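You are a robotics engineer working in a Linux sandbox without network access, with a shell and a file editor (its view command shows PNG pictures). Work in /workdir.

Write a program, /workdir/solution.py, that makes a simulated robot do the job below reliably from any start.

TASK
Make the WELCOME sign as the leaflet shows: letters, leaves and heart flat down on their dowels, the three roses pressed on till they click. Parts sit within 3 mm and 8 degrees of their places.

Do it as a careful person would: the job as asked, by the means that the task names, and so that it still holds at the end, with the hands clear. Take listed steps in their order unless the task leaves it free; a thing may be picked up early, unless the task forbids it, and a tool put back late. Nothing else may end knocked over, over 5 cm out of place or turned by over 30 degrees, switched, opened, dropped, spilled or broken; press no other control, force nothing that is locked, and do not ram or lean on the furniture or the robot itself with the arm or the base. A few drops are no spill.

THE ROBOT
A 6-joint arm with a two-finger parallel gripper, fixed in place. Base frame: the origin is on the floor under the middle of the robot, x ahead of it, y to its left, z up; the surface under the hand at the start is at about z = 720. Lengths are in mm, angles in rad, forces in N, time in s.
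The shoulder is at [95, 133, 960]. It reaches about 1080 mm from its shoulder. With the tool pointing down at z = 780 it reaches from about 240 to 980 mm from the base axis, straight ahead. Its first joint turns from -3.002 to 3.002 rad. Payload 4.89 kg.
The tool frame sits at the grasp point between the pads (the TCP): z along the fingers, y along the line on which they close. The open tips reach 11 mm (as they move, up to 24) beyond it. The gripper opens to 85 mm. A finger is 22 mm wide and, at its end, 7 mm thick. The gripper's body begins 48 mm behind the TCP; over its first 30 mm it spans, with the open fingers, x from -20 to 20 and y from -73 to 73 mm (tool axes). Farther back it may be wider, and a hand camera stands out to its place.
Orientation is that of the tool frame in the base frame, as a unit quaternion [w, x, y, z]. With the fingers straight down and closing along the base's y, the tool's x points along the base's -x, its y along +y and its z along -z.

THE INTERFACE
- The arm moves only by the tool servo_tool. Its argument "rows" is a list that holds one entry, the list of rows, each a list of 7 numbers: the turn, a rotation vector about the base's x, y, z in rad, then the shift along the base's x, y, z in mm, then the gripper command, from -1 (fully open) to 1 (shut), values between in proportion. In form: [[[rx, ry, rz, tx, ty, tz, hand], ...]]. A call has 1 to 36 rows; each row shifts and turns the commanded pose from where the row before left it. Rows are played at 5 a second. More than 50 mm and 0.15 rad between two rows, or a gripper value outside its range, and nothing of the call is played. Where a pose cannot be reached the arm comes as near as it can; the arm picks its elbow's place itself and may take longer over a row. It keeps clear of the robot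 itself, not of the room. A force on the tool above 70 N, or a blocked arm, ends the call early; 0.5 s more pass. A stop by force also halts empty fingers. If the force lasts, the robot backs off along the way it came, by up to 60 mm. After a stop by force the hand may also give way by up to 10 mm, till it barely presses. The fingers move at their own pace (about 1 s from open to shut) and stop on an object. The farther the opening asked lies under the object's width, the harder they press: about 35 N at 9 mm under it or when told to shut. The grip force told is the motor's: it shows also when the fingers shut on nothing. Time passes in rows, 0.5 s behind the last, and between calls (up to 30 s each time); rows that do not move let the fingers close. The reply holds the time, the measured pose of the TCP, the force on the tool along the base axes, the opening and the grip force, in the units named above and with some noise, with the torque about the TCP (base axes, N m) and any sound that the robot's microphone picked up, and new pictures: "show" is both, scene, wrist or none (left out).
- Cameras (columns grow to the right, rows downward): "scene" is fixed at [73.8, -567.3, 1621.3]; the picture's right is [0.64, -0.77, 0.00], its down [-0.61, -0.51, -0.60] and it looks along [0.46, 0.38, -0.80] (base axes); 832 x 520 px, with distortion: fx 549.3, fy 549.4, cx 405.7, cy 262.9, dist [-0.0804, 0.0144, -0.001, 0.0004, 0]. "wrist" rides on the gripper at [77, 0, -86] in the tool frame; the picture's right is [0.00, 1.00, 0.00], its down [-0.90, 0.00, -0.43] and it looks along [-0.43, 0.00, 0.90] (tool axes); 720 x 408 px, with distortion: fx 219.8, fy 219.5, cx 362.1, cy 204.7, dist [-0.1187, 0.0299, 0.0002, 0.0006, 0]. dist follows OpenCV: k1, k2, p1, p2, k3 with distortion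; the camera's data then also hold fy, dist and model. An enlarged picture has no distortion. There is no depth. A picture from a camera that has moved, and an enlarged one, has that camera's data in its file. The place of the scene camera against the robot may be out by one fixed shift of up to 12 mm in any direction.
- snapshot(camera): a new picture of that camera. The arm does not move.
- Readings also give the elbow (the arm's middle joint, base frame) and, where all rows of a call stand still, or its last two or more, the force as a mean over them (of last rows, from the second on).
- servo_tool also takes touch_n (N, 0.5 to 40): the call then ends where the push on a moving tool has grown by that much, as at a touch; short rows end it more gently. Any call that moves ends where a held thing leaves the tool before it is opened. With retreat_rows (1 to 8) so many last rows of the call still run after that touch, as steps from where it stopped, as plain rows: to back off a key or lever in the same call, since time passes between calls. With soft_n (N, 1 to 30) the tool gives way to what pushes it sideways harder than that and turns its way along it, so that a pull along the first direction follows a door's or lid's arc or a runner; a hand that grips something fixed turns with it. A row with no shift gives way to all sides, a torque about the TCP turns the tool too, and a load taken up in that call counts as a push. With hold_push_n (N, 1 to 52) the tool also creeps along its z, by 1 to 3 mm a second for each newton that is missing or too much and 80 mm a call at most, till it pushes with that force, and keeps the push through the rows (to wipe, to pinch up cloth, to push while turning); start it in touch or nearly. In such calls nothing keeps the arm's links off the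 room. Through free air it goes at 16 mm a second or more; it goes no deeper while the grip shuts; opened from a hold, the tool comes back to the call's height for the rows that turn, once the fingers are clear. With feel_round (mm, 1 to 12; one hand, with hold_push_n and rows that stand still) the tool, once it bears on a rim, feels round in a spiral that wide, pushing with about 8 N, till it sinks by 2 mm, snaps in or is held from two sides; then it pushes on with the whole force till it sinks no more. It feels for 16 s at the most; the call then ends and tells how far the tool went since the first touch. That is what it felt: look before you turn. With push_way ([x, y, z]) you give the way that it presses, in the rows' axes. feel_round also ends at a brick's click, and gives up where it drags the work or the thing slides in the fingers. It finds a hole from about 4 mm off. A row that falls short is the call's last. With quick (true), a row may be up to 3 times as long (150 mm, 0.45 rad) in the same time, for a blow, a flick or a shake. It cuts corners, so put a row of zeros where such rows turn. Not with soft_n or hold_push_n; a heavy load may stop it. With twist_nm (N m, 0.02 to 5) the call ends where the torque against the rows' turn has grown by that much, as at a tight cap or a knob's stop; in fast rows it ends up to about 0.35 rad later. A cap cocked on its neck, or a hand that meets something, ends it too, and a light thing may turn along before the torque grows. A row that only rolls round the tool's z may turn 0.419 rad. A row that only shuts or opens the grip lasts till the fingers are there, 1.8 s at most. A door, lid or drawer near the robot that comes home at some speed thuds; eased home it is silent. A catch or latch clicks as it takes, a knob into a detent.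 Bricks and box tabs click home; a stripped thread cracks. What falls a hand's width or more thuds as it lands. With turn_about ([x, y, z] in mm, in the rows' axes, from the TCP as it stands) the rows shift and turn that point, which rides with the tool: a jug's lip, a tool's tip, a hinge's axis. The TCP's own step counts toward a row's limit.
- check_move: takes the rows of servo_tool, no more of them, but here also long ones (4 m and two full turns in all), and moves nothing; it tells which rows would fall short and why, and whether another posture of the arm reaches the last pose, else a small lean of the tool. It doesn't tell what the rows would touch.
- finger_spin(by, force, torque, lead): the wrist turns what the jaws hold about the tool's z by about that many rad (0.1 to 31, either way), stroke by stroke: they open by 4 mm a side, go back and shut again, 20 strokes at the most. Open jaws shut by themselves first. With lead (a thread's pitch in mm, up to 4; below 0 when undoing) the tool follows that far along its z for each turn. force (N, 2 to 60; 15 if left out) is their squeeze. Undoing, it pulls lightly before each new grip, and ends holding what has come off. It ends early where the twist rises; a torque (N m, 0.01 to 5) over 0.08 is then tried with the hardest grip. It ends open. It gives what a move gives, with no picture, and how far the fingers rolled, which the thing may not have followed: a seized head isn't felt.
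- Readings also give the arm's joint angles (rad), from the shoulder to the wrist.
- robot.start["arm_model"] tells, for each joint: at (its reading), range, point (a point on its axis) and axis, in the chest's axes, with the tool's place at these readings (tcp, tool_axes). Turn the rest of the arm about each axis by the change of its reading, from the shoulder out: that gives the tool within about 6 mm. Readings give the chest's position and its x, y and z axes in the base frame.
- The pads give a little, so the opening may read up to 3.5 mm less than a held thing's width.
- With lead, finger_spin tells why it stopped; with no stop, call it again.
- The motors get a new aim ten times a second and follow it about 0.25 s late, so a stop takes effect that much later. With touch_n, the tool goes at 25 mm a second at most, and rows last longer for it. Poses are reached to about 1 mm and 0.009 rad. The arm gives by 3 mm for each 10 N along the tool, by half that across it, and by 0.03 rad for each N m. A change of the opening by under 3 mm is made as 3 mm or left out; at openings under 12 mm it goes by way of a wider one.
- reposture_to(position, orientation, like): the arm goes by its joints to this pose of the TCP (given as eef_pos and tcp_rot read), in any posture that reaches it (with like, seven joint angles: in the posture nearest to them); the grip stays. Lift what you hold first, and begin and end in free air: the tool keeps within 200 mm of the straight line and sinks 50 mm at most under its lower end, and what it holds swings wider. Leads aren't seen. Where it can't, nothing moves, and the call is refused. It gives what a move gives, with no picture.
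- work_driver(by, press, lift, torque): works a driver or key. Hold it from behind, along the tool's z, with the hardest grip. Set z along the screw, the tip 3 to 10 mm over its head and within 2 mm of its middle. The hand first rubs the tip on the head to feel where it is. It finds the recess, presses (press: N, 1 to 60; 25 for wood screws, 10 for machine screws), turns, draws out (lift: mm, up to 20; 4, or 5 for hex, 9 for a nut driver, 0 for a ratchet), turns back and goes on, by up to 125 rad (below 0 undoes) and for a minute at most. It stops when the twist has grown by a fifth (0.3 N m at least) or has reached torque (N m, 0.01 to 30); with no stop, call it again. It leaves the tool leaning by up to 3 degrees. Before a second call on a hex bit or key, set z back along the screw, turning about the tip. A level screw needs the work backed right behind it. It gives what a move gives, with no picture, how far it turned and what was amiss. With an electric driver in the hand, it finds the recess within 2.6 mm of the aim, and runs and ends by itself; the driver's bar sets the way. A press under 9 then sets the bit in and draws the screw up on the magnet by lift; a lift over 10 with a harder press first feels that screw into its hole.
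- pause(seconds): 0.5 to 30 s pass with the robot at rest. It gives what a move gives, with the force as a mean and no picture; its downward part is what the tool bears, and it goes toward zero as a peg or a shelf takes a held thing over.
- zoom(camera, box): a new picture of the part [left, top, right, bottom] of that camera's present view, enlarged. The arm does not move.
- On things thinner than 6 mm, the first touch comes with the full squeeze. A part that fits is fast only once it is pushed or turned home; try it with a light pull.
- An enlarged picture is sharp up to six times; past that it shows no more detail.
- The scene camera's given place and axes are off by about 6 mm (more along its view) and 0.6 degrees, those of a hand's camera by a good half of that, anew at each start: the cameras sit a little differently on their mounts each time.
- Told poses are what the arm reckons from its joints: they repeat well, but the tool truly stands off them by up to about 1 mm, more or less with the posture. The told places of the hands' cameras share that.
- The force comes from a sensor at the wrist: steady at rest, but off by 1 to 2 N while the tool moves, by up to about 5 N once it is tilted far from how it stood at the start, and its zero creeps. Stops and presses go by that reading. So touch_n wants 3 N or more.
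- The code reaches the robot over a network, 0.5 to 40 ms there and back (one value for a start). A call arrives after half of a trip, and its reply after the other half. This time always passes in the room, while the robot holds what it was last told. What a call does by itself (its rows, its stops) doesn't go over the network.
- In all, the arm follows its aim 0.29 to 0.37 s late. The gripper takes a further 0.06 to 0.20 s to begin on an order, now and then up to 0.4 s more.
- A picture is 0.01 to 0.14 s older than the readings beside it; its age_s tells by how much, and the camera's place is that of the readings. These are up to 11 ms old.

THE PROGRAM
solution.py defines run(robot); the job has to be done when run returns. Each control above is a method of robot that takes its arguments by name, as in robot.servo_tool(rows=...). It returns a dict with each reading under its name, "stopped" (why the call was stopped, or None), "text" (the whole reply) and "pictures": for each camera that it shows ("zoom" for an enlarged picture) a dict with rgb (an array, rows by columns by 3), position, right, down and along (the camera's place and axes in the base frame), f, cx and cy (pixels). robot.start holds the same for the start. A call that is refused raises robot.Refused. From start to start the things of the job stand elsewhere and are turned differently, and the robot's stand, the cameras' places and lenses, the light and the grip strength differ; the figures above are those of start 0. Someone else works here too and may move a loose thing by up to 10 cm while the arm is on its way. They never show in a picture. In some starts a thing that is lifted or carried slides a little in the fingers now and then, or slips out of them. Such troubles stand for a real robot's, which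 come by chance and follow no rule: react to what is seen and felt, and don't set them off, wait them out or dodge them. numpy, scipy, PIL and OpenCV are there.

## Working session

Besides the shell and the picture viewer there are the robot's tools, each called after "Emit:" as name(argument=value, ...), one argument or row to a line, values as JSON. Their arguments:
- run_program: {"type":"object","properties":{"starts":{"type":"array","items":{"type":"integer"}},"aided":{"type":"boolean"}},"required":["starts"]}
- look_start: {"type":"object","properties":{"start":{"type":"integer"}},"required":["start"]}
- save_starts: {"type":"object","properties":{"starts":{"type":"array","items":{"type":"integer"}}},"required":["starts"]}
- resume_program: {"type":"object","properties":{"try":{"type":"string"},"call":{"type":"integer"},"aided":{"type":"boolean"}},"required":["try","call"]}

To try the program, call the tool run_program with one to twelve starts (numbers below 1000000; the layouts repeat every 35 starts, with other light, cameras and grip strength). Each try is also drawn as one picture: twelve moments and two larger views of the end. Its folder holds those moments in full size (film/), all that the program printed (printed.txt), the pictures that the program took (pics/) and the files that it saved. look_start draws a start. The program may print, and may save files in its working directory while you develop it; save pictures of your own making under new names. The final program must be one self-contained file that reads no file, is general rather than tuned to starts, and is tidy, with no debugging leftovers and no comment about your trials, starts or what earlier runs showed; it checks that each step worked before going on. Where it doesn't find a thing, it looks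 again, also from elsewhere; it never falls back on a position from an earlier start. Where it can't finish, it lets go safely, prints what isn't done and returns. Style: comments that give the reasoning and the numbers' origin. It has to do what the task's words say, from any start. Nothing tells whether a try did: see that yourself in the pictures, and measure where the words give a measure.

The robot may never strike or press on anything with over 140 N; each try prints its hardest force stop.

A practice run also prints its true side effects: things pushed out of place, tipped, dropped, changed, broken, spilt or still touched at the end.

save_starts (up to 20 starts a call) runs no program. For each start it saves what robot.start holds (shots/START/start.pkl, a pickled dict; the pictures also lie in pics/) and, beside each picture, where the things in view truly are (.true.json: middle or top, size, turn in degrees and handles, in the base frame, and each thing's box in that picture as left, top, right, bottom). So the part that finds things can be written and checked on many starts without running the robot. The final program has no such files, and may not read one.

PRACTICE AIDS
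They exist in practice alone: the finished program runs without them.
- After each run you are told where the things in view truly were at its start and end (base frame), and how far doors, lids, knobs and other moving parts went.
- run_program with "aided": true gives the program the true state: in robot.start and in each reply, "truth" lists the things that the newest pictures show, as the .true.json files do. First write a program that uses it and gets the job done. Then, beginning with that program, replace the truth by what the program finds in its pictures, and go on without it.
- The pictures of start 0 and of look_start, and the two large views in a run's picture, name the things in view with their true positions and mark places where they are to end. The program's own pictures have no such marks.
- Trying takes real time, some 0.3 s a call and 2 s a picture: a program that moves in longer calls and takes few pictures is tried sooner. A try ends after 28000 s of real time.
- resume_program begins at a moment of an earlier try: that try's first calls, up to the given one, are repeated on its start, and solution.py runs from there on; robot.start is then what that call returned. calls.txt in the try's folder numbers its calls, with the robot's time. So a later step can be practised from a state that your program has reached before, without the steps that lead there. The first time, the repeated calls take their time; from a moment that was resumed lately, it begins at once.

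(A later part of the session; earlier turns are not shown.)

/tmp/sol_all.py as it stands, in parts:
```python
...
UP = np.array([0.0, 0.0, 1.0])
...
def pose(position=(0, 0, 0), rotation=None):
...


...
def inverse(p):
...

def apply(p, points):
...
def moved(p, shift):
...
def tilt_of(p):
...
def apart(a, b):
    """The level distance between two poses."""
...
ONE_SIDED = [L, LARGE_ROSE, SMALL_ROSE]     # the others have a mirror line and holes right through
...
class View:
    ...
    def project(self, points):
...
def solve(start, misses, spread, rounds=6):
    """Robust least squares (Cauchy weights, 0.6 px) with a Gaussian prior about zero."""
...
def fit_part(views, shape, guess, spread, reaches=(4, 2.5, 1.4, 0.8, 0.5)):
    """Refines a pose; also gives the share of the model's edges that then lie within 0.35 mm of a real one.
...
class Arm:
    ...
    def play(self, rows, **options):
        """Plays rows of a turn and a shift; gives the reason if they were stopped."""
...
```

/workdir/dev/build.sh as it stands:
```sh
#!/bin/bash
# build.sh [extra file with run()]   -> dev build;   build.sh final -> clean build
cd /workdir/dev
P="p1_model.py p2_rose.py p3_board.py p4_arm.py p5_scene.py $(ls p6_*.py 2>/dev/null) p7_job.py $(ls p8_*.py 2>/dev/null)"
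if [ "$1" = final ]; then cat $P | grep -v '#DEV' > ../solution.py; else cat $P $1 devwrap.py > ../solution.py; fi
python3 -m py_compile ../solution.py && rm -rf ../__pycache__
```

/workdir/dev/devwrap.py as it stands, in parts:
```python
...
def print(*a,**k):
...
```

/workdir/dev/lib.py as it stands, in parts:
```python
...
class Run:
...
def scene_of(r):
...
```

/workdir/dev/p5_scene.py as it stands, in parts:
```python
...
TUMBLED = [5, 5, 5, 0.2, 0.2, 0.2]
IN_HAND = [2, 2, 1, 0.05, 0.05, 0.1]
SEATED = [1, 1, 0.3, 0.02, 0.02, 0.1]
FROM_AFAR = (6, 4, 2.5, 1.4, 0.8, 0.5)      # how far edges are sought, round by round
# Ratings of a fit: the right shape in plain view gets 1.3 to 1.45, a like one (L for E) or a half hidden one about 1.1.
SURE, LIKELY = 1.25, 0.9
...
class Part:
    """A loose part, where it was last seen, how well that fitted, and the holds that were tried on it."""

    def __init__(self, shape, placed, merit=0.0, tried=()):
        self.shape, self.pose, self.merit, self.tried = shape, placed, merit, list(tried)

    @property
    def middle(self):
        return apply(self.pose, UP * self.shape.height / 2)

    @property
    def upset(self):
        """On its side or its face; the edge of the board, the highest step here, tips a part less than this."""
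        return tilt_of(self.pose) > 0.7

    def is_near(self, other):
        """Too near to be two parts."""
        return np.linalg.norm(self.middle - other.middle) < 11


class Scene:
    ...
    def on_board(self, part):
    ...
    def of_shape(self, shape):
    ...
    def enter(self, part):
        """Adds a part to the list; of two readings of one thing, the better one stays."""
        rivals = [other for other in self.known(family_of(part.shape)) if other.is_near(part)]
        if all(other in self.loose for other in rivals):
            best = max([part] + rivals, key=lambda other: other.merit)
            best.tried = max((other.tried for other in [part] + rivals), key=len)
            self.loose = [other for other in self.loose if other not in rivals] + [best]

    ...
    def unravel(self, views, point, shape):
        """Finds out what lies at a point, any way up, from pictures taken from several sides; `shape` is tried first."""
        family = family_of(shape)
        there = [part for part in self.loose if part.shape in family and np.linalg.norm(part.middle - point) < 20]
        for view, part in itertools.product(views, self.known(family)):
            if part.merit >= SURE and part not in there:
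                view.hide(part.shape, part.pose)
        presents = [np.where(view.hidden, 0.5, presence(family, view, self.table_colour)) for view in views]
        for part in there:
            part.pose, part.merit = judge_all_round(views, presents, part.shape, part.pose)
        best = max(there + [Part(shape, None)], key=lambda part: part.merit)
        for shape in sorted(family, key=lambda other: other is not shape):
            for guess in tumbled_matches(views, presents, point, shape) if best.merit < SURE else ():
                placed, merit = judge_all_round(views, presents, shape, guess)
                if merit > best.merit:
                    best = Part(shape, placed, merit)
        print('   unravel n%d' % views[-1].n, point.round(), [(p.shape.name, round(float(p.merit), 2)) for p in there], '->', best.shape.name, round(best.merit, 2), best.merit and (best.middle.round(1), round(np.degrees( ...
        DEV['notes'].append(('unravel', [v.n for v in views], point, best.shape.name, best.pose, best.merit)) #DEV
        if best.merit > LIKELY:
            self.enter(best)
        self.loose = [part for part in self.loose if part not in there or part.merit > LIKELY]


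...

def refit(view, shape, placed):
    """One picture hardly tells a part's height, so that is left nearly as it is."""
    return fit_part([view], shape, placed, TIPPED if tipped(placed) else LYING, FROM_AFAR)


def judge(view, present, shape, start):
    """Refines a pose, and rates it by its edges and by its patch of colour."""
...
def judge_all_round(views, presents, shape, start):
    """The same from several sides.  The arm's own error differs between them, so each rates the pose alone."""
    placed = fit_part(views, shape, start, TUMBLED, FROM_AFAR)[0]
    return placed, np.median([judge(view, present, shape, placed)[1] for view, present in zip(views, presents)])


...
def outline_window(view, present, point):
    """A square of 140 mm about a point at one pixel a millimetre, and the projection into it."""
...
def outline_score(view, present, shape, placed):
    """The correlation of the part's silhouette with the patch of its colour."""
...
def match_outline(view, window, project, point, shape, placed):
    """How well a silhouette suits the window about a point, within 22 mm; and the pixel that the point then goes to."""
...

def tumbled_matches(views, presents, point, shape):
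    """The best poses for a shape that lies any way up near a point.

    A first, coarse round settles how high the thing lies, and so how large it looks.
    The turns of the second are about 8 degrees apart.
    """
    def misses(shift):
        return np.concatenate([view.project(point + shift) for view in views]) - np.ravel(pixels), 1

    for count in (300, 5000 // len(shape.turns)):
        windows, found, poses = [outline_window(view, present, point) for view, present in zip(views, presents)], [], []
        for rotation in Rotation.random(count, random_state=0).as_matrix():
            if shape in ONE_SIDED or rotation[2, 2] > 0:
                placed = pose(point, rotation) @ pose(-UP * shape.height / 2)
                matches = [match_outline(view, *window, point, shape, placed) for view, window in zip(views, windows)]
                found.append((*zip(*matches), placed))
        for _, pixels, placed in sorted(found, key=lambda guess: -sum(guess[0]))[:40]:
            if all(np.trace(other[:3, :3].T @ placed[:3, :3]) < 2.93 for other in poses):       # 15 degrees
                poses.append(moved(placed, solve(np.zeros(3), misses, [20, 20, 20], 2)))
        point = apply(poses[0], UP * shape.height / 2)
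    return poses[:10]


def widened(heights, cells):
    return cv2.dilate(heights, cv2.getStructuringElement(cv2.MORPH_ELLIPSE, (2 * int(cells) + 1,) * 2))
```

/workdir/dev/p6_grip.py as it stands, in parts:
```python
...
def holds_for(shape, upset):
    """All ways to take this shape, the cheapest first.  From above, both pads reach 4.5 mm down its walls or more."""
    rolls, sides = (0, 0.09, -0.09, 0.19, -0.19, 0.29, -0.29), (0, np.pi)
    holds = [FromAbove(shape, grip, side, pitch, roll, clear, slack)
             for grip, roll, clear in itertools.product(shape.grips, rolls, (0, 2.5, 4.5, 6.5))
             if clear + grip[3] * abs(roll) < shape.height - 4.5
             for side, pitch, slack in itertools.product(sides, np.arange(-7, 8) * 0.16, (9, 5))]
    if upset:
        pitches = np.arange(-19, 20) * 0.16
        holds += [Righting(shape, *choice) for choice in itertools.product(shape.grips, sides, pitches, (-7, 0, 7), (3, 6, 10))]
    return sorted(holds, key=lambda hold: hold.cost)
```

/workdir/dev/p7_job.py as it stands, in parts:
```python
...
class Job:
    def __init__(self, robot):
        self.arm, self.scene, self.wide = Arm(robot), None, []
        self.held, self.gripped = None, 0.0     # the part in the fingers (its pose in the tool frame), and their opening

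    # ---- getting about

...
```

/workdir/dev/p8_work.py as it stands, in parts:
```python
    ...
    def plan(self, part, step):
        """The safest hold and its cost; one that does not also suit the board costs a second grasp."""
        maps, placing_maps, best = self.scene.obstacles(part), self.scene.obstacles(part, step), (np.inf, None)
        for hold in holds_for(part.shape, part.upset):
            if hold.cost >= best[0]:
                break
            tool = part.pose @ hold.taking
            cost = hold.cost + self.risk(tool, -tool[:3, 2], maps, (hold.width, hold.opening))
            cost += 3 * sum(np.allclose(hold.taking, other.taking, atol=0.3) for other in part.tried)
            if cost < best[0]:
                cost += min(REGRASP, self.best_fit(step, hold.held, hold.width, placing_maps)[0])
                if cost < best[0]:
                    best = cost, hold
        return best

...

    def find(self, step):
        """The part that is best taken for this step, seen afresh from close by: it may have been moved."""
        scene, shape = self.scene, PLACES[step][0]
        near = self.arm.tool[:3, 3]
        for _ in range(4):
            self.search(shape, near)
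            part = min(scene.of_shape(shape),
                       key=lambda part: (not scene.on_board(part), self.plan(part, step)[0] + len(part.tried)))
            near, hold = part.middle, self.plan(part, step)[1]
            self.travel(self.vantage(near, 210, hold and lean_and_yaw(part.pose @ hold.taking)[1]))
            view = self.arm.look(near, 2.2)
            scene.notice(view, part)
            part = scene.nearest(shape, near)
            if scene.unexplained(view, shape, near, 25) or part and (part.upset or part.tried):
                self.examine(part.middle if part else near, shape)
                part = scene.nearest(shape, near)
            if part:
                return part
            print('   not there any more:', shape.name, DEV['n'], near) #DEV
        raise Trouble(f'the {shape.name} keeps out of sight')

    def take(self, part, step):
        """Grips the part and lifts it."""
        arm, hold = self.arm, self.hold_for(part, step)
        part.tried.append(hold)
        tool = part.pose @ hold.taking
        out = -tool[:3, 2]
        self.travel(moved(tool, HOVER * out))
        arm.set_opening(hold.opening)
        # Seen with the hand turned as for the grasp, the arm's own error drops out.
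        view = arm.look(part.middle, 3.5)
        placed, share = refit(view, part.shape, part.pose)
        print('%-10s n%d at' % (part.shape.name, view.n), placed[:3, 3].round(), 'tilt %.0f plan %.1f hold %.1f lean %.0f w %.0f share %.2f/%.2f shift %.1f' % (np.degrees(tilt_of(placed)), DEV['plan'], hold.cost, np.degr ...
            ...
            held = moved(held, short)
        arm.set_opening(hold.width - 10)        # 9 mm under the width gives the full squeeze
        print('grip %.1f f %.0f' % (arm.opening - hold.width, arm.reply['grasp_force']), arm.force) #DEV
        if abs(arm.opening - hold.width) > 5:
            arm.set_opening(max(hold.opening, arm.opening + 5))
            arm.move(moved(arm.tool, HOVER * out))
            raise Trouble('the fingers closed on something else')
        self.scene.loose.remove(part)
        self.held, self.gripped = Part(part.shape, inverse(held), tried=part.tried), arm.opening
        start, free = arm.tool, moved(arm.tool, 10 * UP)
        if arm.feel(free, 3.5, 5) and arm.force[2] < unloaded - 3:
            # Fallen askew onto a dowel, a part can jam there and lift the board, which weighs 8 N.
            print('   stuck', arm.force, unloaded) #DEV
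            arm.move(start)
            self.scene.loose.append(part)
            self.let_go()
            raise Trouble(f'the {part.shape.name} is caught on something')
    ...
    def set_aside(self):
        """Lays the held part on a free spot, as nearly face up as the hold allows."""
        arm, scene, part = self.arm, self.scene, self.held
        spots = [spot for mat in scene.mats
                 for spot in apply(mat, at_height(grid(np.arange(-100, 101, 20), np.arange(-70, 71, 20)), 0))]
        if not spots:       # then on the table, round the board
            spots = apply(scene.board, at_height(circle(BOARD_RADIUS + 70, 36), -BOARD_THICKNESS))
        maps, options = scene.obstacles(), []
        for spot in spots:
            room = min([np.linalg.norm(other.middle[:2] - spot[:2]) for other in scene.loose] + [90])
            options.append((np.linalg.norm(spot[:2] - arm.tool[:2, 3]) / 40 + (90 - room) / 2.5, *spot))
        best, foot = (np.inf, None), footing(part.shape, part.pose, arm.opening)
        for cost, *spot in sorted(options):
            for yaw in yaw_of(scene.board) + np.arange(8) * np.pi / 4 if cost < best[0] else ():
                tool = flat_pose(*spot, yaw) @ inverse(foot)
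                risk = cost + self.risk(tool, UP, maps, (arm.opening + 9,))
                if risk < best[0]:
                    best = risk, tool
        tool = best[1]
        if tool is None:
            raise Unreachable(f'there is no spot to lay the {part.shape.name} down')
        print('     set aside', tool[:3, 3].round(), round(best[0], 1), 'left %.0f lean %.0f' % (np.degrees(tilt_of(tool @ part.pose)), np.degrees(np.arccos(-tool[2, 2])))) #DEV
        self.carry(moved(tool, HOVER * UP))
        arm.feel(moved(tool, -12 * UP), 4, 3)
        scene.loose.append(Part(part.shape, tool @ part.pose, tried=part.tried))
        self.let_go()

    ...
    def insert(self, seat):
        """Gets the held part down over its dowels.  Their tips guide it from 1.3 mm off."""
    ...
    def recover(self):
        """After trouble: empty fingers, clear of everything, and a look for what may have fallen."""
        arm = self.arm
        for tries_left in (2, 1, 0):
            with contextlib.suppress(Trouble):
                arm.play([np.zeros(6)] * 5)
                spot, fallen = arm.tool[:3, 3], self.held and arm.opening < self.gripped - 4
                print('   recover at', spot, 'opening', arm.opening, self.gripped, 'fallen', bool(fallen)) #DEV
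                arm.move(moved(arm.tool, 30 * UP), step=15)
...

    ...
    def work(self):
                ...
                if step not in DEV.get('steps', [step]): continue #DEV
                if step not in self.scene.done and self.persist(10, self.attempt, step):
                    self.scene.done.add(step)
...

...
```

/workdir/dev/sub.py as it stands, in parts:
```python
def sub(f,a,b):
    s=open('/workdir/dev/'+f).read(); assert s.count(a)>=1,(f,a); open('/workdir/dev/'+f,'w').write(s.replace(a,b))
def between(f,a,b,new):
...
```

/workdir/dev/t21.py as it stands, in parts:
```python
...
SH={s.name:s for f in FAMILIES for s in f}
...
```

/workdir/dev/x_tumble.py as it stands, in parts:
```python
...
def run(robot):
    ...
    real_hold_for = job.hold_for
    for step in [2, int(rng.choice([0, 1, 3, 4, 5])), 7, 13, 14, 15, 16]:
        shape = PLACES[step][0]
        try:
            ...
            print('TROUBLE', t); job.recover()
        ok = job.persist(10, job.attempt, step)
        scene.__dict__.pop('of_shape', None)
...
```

```bash
cd /workdir/dev; cat sub.py; mkdir -p bak/pre_tried; cp p*.py bak/pre_tried/; cat > /tmp/e1.py <<'E'
import sys; sys.path.insert(0,'/workdir/dev')
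from sub import *
f='/workdir/dev/p5_scene.py'
sub(f,'''    """A loose part, where it was last seen, how well that fitted, and the holds that were tried on it."""

    def __init__(self, shape, placed, merit=0.0, tried=()):
        self.shape, self.pose, self.merit, self.tried = shape, placed, merit, list(tried)
''','''    """A loose part, where it was last seen, and how well that fitted."""

    def __init__(self, shape, placed, merit=0.0):
        self.shape, self.pose, self.merit = shape, placed, merit
''')
sub(f,'''            best.tried = max((other.tried for other in [part] + rivals), key=len)
''','')
sub(f,'''tumbled_matches(views, presents, point, shape) if best.merit < SURE else ():
                placed, merit = judge_all_round(views, presents, shape, guess)
                if merit > best.merit:
''','''tumbled_matches(views, presents, point, shape, self.table) if best.merit < SURE else ():
                placed, merit = judge_all_round(views, presents, shape, guess)
                if merit > best.merit and lowest(shape, placed) > self.table - 4:
''')
sub(f,'''def refit(view''','''def lowest(shape, placed):
    return apply(placed, shape.corners)[:, 2].min()


def refit(view''')
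sub(f,'''    """The same from several sides.  The arm's own error differs between them, so each rates the pose alone."""
    placed = fit_part(views, shape, start, TUMBLED, FROM_AFAR)[0]
    return placed, np.median([judge(view, present, shape, placed)[1] for view, present in zip(views, presents)])
''','''    """The same from several sides.  The arm's own error differs between them, so each may shift the pose a little."""
    placed, merits = fit_part(views, shape, start, TUMBLED, FROM_AFAR)[0], []
    for view, present in zip(views, presents):
        shifted, share = fit_part([view], shape, placed, SHIFTED, FROM_AFAR[2:])
        merits.append(share + 0.5 * outline_score(view, present, shape, shifted))
    return placed, np.mean(merits)
''')
sub(f,'''SEATED = [1, 1, 0.3, 0.02, 0.02, 0.1]
''','''SEATED = [1, 1, 0.3, 0.02, 0.02, 0.1]
SHIFTED = [1, 1, 1, 0.005, 0.005, 0.005]
''')
s=open(f).read(); a=s.index('def tumbled_matches'); b=s.index('def widened')
s=s[:a]+'''def tumbled_matches(views, presents, point, shape, table):
    """The best poses for a shape that lies any way up near a point, clear of the table.

    A first, coarse round settles whether anything lies there and how high, and so how large it looks.
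    The turns of the second are about 8 degrees apart.
    """
    def misses(shift):
        return np.concatenate([view.project(point + shift) for view in views]) - np.ravel(pixels), 1

    for count in (300, 5000 // len(shape.turns)):
        windows, found, poses = [outline_window(view, present, point) for view, present in zip(views, presents)], [], []
        for rotation in Rotation.random(count, random_state=0).as_matrix():
            if shape in ONE_SIDED or rotation[2, 2] > 0:
                placed = pose(point, rotation) @ pose(-UP * shape.height / 2)
                scores, pixels = zip(*(match_outline(view, *window, point, shape, placed) for view, window in zip(views, windows)))
                found.append((np.mean(scores), pixels, placed))
        for score, pixels, placed in sorted(found, key=lambda guess: -guess[0])[:120]:
            placed = moved(placed, solve(np.zeros(3), misses, [20, 20, 20], 2))
            distinct = all(np.trace(other[:3, :3].T @ placed[:3, :3]) < 2.93 for other in poses)    # 15 degrees
            if score > 0.3 and distinct and lowest(shape, placed) > table - 6:      # a shadow scores about 0.2
                poses.append(placed)
        if not poses:
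            break
        point = apply(poses[0], UP * shape.height / 2)
    return poses[:10]


'''+s[b:]
open(f,'w').write(s)

f='/workdir/dev/p6_grip.py'
sub(f,'''    rolls, sides = (0, 0.09, -0.09, 0.19, -0.19, 0.29, -0.29), (0, np.pi)
''','''    rolls, sides = (0, 0.09, -0.09, 0.19, -0.19, 0.29, -0.29), (0, np.pi)
    pitches = 0.16 * (np.arange(-4, 5) if upset else np.arange(-7, 8))
''')
sub(f,'itertools.product(sides, np.arange(-7, 8) * 0.16, (9, 5))','itertools.product(sides, pitches, (9, 5))')
sub(f,'pitches = np.arange(-19, 20) * 0.16','pitches = 0.16 * np.arange(-19, 20)')

f='/workdir/dev/p7_job.py'
sub(f,'''and their opening
''','''and their opening
        self.tried = []                         # the holds used in the present step, each with where the part lay
''')
f='/workdir/dev/p8_work.py'
sub(f,'for other in part.tried)','for other, _ in self.tried)')
sub(f,'''            part = min(scene.of_shape(shape),
                       key=lambda part: (not scene.on_board(part), self.plan(part, step)[0] + len(part.tried)))
''','''            part = min(scene.of_shape(shape), key=lambda part: self.reluctance(part, step))
''')
sub(f,'''    def find(self, step):''','''    def reluctance(self, part, step):
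        """Among like parts, one that has fallen on the board goes first, and one that has made trouble last."""
        failures = sum(np.linalg.norm(part.middle - middle) < 20 for _, middle in self.tried)
        return not self.scene.on_board(part), self.plan(part, step)[0] + failures

    def find(self, step):''')
sub(f,'(part.upset or part.tried)','(part.upset or self.tried)')
sub(f,'part.tried.append(hold)','self.tried.append((hold, part.middle))')
sub(f,'inverse(held), tried=part.tried)','inverse(held))')
sub(f,'tool @ part.pose, tried=part.tried)','tool @ part.pose)')
sub(f,'''            with contextlib.suppress(Trouble):
                arm.play([np.zeros(6)] * 5)''','''            with contextlib.suppress(Exception):
                arm.play([np.zeros(6)] * 5)''')
sub(f,'''                if step not in self.scene.done and self.persist''','''                self.tried = []
                if step not in self.scene.done and self.persist''')
sub('/workdir/dev/x_tumble.py',"        ok = job.persist","        job.tried = []\n        ok = job.persist")
E
python3 /tmp/e1.py; grep -n tried p*.py
cat > t27.py <<'E'
from t21 import *
from multiprocessing import Pool
import time,io,contextlib
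def case(c):
    pat,n,name=c
    r=Run(pat); nt=[x for x in r.m['notes'] if x[0]=='unravel' and x[1][-1]==n][0]; S=SH[name]
    vs=[r.view(k) for k in nt[1]]; sc=scene_of(r); t=time.time(); o=io.StringIO()
    with contextlib.redirect_stdout(o): sc.unravel(vs,nt[2],S)
    print(pat[-2:],o.getvalue().strip()[8:],'| was',nt[3],round(nt[5],2),nt[4] is not None and round(np.degrees(tilt_of(nt[4]))),'t %.0f'%(time.time()-t),flush=True)
if __name__=='__main__':
    cases=[('014_start%s'%a.split(':')[0],int(a.split(':')[1]),{'L':'letter L','l':'leaf','h':'heart','R':'large rose','r':'small rose'}[a.split(':')[2]]) for a in sys.argv[1:]]
    with Pool(2) as p: p.map(case,cases)
E
OMP_NUM_THREADS=1 OPENBLAS_NUM_THREADS=1 python3 t27.py 47:65:L 47:323:L 47:187:L 47:193:L 47:349:L 47:99:L 50:71:L 50:113:L 50:341:L 50:165:L 50:193:L 48:73:L 44:280:h 49:265:l 49:283:l 48:282:R 49:504:r 44:400:r
```

```text
def sub(f,a,b):
    s=open('/workdir/dev/'+f).read(); assert s.count(a)>=1,(f,a); open('/workdir/dev/'+f,'w').write(s.replace(a,b))
def between(f,a,b,new):
    s=open('/workdir/dev/'+f).read(); i=s.index(a); j=s.index(b,i) if b else len(s); open('/workdir/dev/'+f,'w').write(s[:i]+new+s[j:])
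p5_scene.py:89:    """A loose part, where it was last seen, how well that fitted, and the holds that were tried on it."""
p5_scene.py:91:    def __init__(self, shape, placed, merit=0.0, tried=()):
p5_scene.py:92:        self.shape, self.pose, self.merit, self.tried = shape, placed, merit, list(tried)
p5_scene.py:310:            best.tried = max((other.tried for other in [part] + rivals), key=len)
p5_scene.py:340:        """Finds out what lies at a point, any way up, from pictures taken from several sides; `shape` is tried first."""
p8_work.py:98:            cost += 3 * sum(np.allclose(hold.taking, other.taking, atol=0.3) for other in part.tried)
p8_work.py:119:                       key=lambda part: (not scene.on_board(part), self.plan(part, step)[0] + len(part.tried)))
p8_work.py:125:            if scene.unexplained(view, shape, near, 25) or part and (part.upset or part.tried):
p8_work.py:136:        part.tried.append(hold)
p8_work.py:166:        self.held, self.gripped = Part(part.shape, inverse(held), tried=part.tried), arm.opening
p8_work.py:244:        scene.loose.append(Part(part.shape, tool @ part.pose, tried=part.tried))
47 n65 [738. -25. 728.] [] -> letter W 1.03 (array([728.5, -24.7, 726.5]), 85) | was letter W 1.03 85 t 71
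47 n193 [ 656. -398.  728.] [] -> letter M 0.99 (array([ 642.4, -411.7,  746.3]), 61) | was letter M 0.99 61 t 71
47 n349 [ 892. -227.  728.] [] -> letter W 0.82 (array([ 880.8, -198.8,  743.5]), 81) | was letter W 0.82 81 t 69
47 n323 [737. -22. 728.] [] -> letter W 1.02 (array([727.2, -23.9, 732.4]), 88) | was letter W 1.02 88 t 70
47 n99 [ 888. -179.  728.] [] -> letter L 0.0 0.0 | was letter L 0.0 False t 68
47 n187 [ 684. -401.  728.] [] -> letter C 0.97 (array([ 663.1, -416.1,  738.6]), 62) | was letter C 0.97 62 t 70
50 n71 [692. 139. 728.] [] -> letter O 1.17 (array([683.2, 142.3, 722.4]), 74) | was letter O 1.17 74 t 69
50 n165 [802. 274. 728.] [] -> letter E 1.21 (array([777.2, 280.9, 736.6]), 2) | was letter L 0.0 False t 69
50 n113 [659. 140. 728.] [] -> letter M 1.25 (array([678.9, 144.1, 724.1]), 87) | was letter M 1.26 87 t 65
50 n193 [ 619. -244.  728.] [] -> letter O 0.97 (array([ 596.6, -261.1,  747.5]), 60) | was letter O 0.97 60 t 65
50 n341 [689. 142. 728.] [] -> letter O 1.22 (array([685.8, 144.7, 727.8]), 87) | was letter O 1.23 87 t 70
48 n73 [ 834. -245.  737.] [] -> letter M 1.19 (array([ 834.3, -244.9,  727.8]), 91) | was letter L 1.19 89 t 69
48 n282 [713.  60. 766.] [] -> large rose 1.34 (array([713.4,  59.8, 764.8]), 91) | was large rose 1.3 92 t 6
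44 n280 [ 588. -358.  748.] [] -> heart 1.14 (array([ 587.5, -353.9,  755.5]), 91) | was heart 1.14 91 t 23
49 n265 [ 709. -400.  741.] [] -> leaf 1.32 (array([ 709.4, -401.9,  742.3]), 86) | was leaf 1.32 86 t 6
49 n504 [ 709. -264.  738.] [] -> small rose 1.19 (array([ 709.4, -264.1,  735.8]), 145) | was small rose 1.19 145 t 23
49 n283 [ 709. -400.  741.] [] -> leaf 1.38 (array([ 710.9, -390.7,  741.6]), 90) | was leaf 1.38 90 t 7
44 n400 [721. -35. 727.] [] -> small rose 1.26 (array([720.1, -33.8, 736.8]), 78) | was small rose 1.26 78 t 6Traceback (most recent call last):
  File "/tmp/e1.py", line 4, in <module>
    sub(f,'''    """A loose part, where it was last seen, how well that fitted, and the holds that were tried on it."""
    ~~~^^^^^^^^^^^^^^^^^^^^^^^^^^^^^^^^^^^^^^^^^^^^^^^^^^^^^^^^^^^^^^^^^^^^^^^^^^^^^^^^^^^^^^^^^^^^^^^^^^^^^^^^^^^^^^^^
    
    
    ...<5 lines>...
            self.shape, self.pose, self.merit = shape, placed, merit
            ^^^^^^^^^^^^^^^^^^^^^^^^^^^^^^^^^^^^^^^^^^^^^^^^^^^^^^^^
    ''')
    ^^^^
  File "/workdir/dev/sub.py", line 2, in sub
    s=open('/workdir/dev/'+f).read(); assert s.count(a)>=1,(f,a); open('/workdir/dev/'+f,'w').write(s.replace(a,b))
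      ~~~~^^^^^^^^^^^^^^^^^^^
FileNotFoundError: [Errno 2] No such file or directory: '/workdir/dev//workdir/dev/p5_scene.py'
```

```bash
cd /workdir/dev; for f in p*.py; do cmp $f bak/pre_tried/$f; done; sed -i "s#f='/workdir/dev/#f='#; s#sub('/workdir/dev/x_tumble#sub('x_tumble#" /tmp/e1.py; python3 /tmp/e1.py && grep -n tried p*.py && OMP_NUM_THREADS=1 OPENBLAS_NUM_THREADS=1 python3 t27.py 47:65:L 47:323:L 47:187:L 47:193:L 47:349:L 47:99:L 50:71:L 50:113:L 50:341:L 50:165:L 50:193:L 48:73:L 44:280:h 49:265:l 49:283:l 48:282:R 49:504:r 44:400:r
```

```text
p5_scene.py:340:        """Finds out what lies at a point, any way up, from pictures taken from several sides; `shape` is tried first."""
p7_job.py:14:        self.tried = []                         # the holds used in the present step, each with where the part lay
p8_work.py:98:            cost += 3 * sum(np.allclose(hold.taking, other.taking, atol=0.3) for other, _ in self.tried)
p8_work.py:114:        failures = sum(np.linalg.norm(part.middle - middle) < 20 for _, middle in self.tried)
p8_work.py:129:            if scene.unexplained(view, shape, near, 25) or part and (part.upset or self.tried):
p8_work.py:140:        self.tried.append((hold, part.middle))
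p8_work.py:435:                self.tried = []
47 n193 [ 656. -398.  728.] [] -> letter L 0.0 0.0 | was letter M 0.99 61 t 4
47 n349 [ 892. -227.  728.] [] -> letter L 0.0 0.0 | was letter W 0.82 81 t 4
47 n99 [ 888. -179.  728.] [] -> letter L 0.0 0.0 | was letter L 0.0 False t 3
47 n65 [738. -25. 728.] [] -> letter L 1.04 (array([727.9, -22. , 736.6]), 90) | was letter W 1.03 85 t 64
50 n71 [692. 139. 728.] [] -> letter L 1.0 (array([676. , 143.7, 737.9]), 87) | was letter O 1.17 74 t 59
47 n323 [737. -22. 728.] [] -> letter E 0.86 (array([727.1, -22.9, 739.2]), 87) | was letter W 1.02 88 t 64
47 n187 [ 684. -401.  728.] [] -> letter L 0.0 0.0 | was letter C 0.97 62 t 3
50 n113 [659. 140. 728.] [] -> letter L 1.1 (array([675.5, 143.6, 738.2]), 87) | was letter M 1.26 87 t 63
50 n165 [802. 274. 728.] [] -> letter E 1.24 (array([777.2, 280.9, 736.7]), 1) | was letter L 0.0 False t 58
50 n193 [ 619. -244.  728.] [] -> letter L 0.0 0.0 | was letter O 0.97 60 t 4
50 n341 [689. 142. 728.] [] -> letter L 1.17 (array([675.7, 143.5, 736.8]), 92) | was letter O 1.23 87 t 64
44 n280 [ 588. -358.  748.] [] -> heart 1.24 (array([ 587.5, -353.9,  755.5]), 91) | was heart 1.14 91 t 21
49 n265 [ 709. -400.  741.] [] -> leaf 1.17 (array([ 708.9, -400.3,  741.7]), 86) | was leaf 1.32 86 t 6
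49 n283 [ 709. -400.  741.] [] -> leaf 1.24 (array([ 710.9, -390.7,  741.5]), 90) | was leaf 1.38 90 t 6
48 n282 [713.  60. 766.] [] -> large rose 1.29 (array([713.7,  59.7, 764.1]), 90) | was large rose 1.3 92 t 5
49 n504 [ 709. -264.  738.] [] -> small rose 1.18 (array([ 709.4, -264.1,  735.8]), 145) | was small rose 1.19 145 t 21
48 n73 [ 834. -245.  737.] [] -> letter L 1.09 (array([ 835. , -244.5,  736.7]), 85) | was letter L 1.19 89 t 64
44 n400 [721. -35. 727.] [] -> small rose 1.27 (array([720.5, -33.1, 737.6]), 73) | was small rose 1.26 78 t 5
```

```bash
cd /workdir/dev; sed -i 's/, 7, 13, 14, 15, 16\]:/, 7, 8]:/' x_tumble.py; ./build.sh x_tumble.py; grep -n "for step in" x_tumble.py
```

```text
9:    for step in [2, int(rng.choice([0, 1, 3, 4, 5])), 7, 8]:
```

Emit:
run_program(
  starts=[47,49,50,44],
  aided=true,
)

```text
start 47: the program ran to its end; ended at 901 s after 349 calls; force stops 0; side effects: none; picture: runs/015_start47/film.png
truly, at the start (base frame, mm): round sign board middle [690.0, -215.0, 735.0], turned -90.0 degrees; wooden letter w middle [674.0, 34.0, 736.0], turned -23.0 degrees; wooden letter e middle [763.0, 248.0, 727.0], turned -86.0 degrees; wooden letter l middle [533.0, 184.0, 736.0], turned 12.0 degrees; wooden letter c middle [818.0, 83.0, 732.0], turned 137.0 degrees; wooden letter o middle [563.0, 109.0, 736.0], turned 84.0 degrees; wooden letter m middle [664.0, 227.0, 734.0], turned 98.0 degrees; wooden letter e middle [785.0, 188.0, 736.0], turned 108.0 degrees; wooden leaf middle [867.0, -463.0, 726.0], turned 155.0 degrees; wooden leaf middle [627.0, -667.0, 731.0], turned 117.0 degrees; wooden leaf middle [502.0, -439.0, 732.0], turned -3.0 degrees; wooden leaf middle [719.0, -503.0,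 735.0], turned -9.0 degrees; wooden leaf middle [494.0, -615.0, 726.0], turned -110.0 degrees; wooden leaf middle [857.0, -615.0, 726.0], turned -158.0 degrees; wooden heart middle [656.0, 110.0, 735.0], turned -92.0 degrees; large rose middle [655.0, -540.0, 742.0], turned 0.0 degrees
truly, at the end (base frame, mm): round sign board middle [690.0, -215.0, 735.0], turned -90.0 degrees; wooden letter w middle [674.0, 34.0, 736.0], turned -23.0 degrees; wooden letter e middle [763.0, 248.0, 727.0], turned -86.0 degrees; wooden letter l middle [690.0, -169.0, 748.0], turned -90.0 degrees; wooden letter c middle [818.0, 83.0, 732.0], turned 137.0 degrees; wooden letter o middle [563.0, 109.0, 736.0], turned 84.0 degrees; wooden letter m middle [690.0, -315.0, 748.0], turned -89.0 degrees; wooden letter e middle [785.0, 188.0, 736.0], turned 108.0 degrees; wooden leaf middle [867.0, -463.0, 726.0], turned 155.0 degrees; wooden leaf middle [778.0, -327.0, 747.0], turned 66.0 degrees; wooden leaf middle [779.0, -103.0, 747.0], turned -66.0 degrees; wooden heart middle [656.0, 110.0, 735.0], turned -92.0 degrees; large rose middle [655.0, -540.0, 742.0], turned 0.0 degrees; small rose middle [708.0, -618.0, 741.0], turned -31.0 degrees; sign leaflet middle [996.0, -201.0, 853.0], turned -92.0 degrees; flower board middle [655.0, -540.0, 724.0], turned -90.0 degrees
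real 1623 cpu 598 calls 349 pics 119 clock 900.6 done 4

start 49: the program ran to its end; ended at 612 s after 289 calls; force stops 0; side effects: none; picture: runs/015_start49/film.png
truly, at the start (base frame, mm): round sign board middle [686.0, -60.0, 735.0], turned -89.0 degrees; wooden letter w middle [665.0, 196.0, 736.0], turned -91.0 degrees; wooden letter e middle [774.0, 282.0, 736.0], turned 101.0 degrees; wooden letter l middle [504.0, 317.0, 733.0], turned 111.0 degrees; wooden letter c middle [581.0, 372.0, 736.0], turned -83.0 degrees; wooden letter o middle [581.0, 219.0, 736.0], turned 121.0 degrees; wooden letter m middle [872.0, 345.0, 727.0], turned -7.0 degrees; wooden letter e middle [860.0, 219.0, 727.0], turned 149.0 degrees; wooden leaf middle [788.0, -319.0, 735.0], turned -95.0 degrees; wooden leaf middle [509.0, -550.0, 726.0], turned 144.0 degrees; wooden leaf middle [593.0, -599.0, 726.0], turned 56.0 degrees; wooden leaf middle [629.0, -314.0, 735.0], turned -8.0 degrees; wooden leaf middle [712.0, -583.0, 726.0], turned -116.0 degrees; wooden leaf middle [848.0, -473.0, 726.0], turned 86.0 degrees; wooden heart middle [661.0, 269.0, 735.0], turned -88.0 degrees; large rose middle [624.0, -400.0, 742.0], turned 10.0 degrees
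truly, at the end (base frame, mm): round sign board middle [686.0, -60.0, 735.0], turned -89.0 degrees; wooden letter w middle [684.0, 79.0, 748.0], turned -89.0 degrees; wooden letter e middle [774.0, 282.0, 736.0], turned 101.0 degrees; wooden letter l middle [686.0, -13.0, 748.0], turned -89.0 degrees; wooden letter c middle [581.0, 372.0, 736.0], turned -83.0 degrees; wooden letter o middle [581.0, 219.0, 736.0], turned 121.0 degrees; wooden letter m middle [872.0, 345.0, 727.0], turned -7.0 degrees; wooden letter e middle [860.0, 219.0, 727.0], turned 149.0 degrees; wooden leaf middle [788.0, -319.0, 735.0], turned -95.0 degrees; wooden leaf middle [776.0, -170.0, 747.0], turned 66.0 degrees; wooden leaf middle [510.0, -655.0, 726.0], turned 59.0 degrees; wooden leaf middle [628.0, -315.0, 735.0], turned -11.0 degrees; wooden leaf middle [772.0, 54.0, 747.0], turned 115.0 degrees; wooden leaf middle [848.0, -473.0, 726.0], turned 86.0 degrees; wooden heart middle [661.0, 269.0, 735.0], turned -88.0 degrees; large rose middle [624.0, -400.0, 742.0], turned 11.0 degrees
real 959 cpu 182 calls 289 pics 97 clock 611.6 done 4

start 50: the program ran to its end; ended at 619 s after 296 calls; force stops 0; side effects: none; picture: runs/015_start50/film.png
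truly, at the start (base frame, mm): round sign board middle [659.0, -62.0, 735.0], turned -89.0 degrees; wooden letter w middle [669.0, 192.0, 736.0], turned -104.0 degrees; wooden letter e middle [777.0, 280.0, 736.0], turned 129.0 degrees; wooden letter l middle [502.0, 292.0, 733.0], turned 68.0 degrees; wooden letter c middle [493.0, 181.0, 732.0], turned 158.0 degrees; wooden letter o middle [565.0, 187.0, 736.0], turned -89.0 degrees; wooden letter m middle [927.0, 351.0, 727.0], turned 93.0 degrees; wooden letter e middle [594.0, 346.0, 736.0], turned 5.0 degrees; wooden leaf middle [809.0, -370.0, 731.0], turned -146.0 degrees; wooden leaf middle [596.0, -587.0, 726.0], turned -129.0 degrees; wooden leaf middle [680.0, -570.0, 726.0], turned 71.0 degrees; wooden leaf middle [655.0, -317.0, 735.0], turned -91.0 degrees; wooden leaf middle [531.0, -456.0, 735.0], turned 2.0 degrees; wooden leaf middle [465.0, -425.0, 726.0], turned 57.0 degrees; wooden heart middle [651.0, 270.0, 735.0], turned -169.0 degrees; large rose middle [655.0, -390.0, 742.0], turned 0.0 degrees
truly, at the end (base frame, mm): round sign board middle [659.0, -62.0, 735.0], turned -89.0 degrees; wooden letter w middle [669.0, 193.0, 736.0], turned -103.0 degrees; wooden letter e middle [777.0, 280.0, 736.0], turned 129.0 degrees; wooden letter l middle [659.0, -16.0, 748.0], turned -88.0 degrees; wooden letter c middle [493.0, 181.0, 732.0], turned 158.0 degrees; wooden letter o middle [565.0, 187.0, 736.0], turned -89.0 degrees; wooden letter m middle [661.0, -163.0, 748.0], turned -89.0 degrees; wooden letter e middle [594.0, 346.0, 736.0], turned 5.0 degrees; wooden leaf middle [809.0, -370.0, 731.0], turned -146.0 degrees; wooden leaf middle [745.0, 53.0, 747.0], turned 115.0 degrees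; wooden leaf middle [680.0, -570.0, 726.0], turned 71.0 degrees; wooden leaf middle [655.0, -317.0, 735.0], turned -91.0 degrees; wooden leaf middle [531.0, -456.0, 735.0], turned 2.0 degrees; wooden leaf middle [750.0, -172.0, 747.0], turned 67.0 degrees; wooden heart middle [651.0, 270.0, 735.0], turned -169.0 degrees; large rose middle [655.0, -390.0, 742.0], turned 0.0 degrees
real 941 cpu 136 calls 296 pics 95 clock 619.4 done 4

start 44: the program ran to its end; ended at 1250 s after 504 calls; force stops 0; side effects: none; picture: runs/015_start44/film.png
truly, at the start (base frame, mm): round sign board middle [619.0, -203.0, 735.0], turned -91.0 degrees; wooden letter w middle [605.0, 37.0, 736.0], turned -95.0 degrees; wooden letter e middle [448.0, 139.0, 732.0], turned 172.0 degrees; wooden letter l middle [643.0, 205.0, 736.0], turned -46.0 degrees; wooden letter c middle [825.0, 82.0, 727.0], turned 134.0 degrees; wooden letter o middle [526.0, 96.0, 736.0], turned 133.0 degrees; wooden letter m middle [539.0, 237.0, 733.0], turned -121.0 degrees; wooden letter e middle [734.0, 142.0, 736.0], turned -16.0 degrees; wooden leaf middle [759.0, -459.0, 735.0], turned -44.0 degrees; wooden leaf middle [481.0, -620.0, 733.0], turned -94.0 degrees; wooden leaf middle [742.0, -547.0, 735.0], turned 98.0 degrees; wooden leaf middle [625.0, -462.0, 735.0], turned -90.0 degrees; wooden leaf middle [571.0, -704.0, 726.0], turned 110.0 degrees; wooden leaf middle [436.0, -551.0, 726.0], turned -36.0 degrees; wooden heart middle [662.0, 121.0, 735.0], turned -82.0 degrees; large rose middle [649.0, -535.0, 742.0], turned -173.0 degrees
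truly, at the end (base frame, mm): round sign board middle [619.0, -203.0, 735.0], turned -91.0 degrees; wooden letter w middle [620.0, -64.0, 748.0], turned -91.0 degrees; wooden letter e middle [448.0, 139.0, 732.0], turned 172.0 degrees; wooden letter l middle [620.0, -156.0, 748.0], turned -91.0 degrees; wooden letter c middle [825.0, 82.0, 727.0], turned 134.0 degrees; wooden letter o middle [526.0, 96.0, 736.0], turned 133.0 degrees; wooden letter m middle [539.0, 237.0, 733.0], turned -121.0 degrees; wooden leaf middle [759.0, -459.0, 735.0], turned -44.0 degrees; wooden leaf middle [481.0, -620.0, 732.0], turned -94.0 degrees; wooden leaf middle [705.0, -315.0, 747.0], turned 65.0 degrees; wooden leaf middle [625.0, -462.0, 735.0], turned -90.0 degrees; wooden leaf middle [746.0, -360.0, 726.0], turned -121.0 degrees; wooden leaf middle [436.0, -551.0, 726.0], turned -36.0 degrees; large rose middle [649.0, -535.0, 742.0], turned -173.0 degrees; small rose middle [542.0, -612.0, 741.0], turned 177.0 degrees; small rose middle [671.0, -706.0, 732.0], turned 142.0 degrees
real 1942 cpu 567 calls 504 pics 162 clock 1249.8 done 3
```

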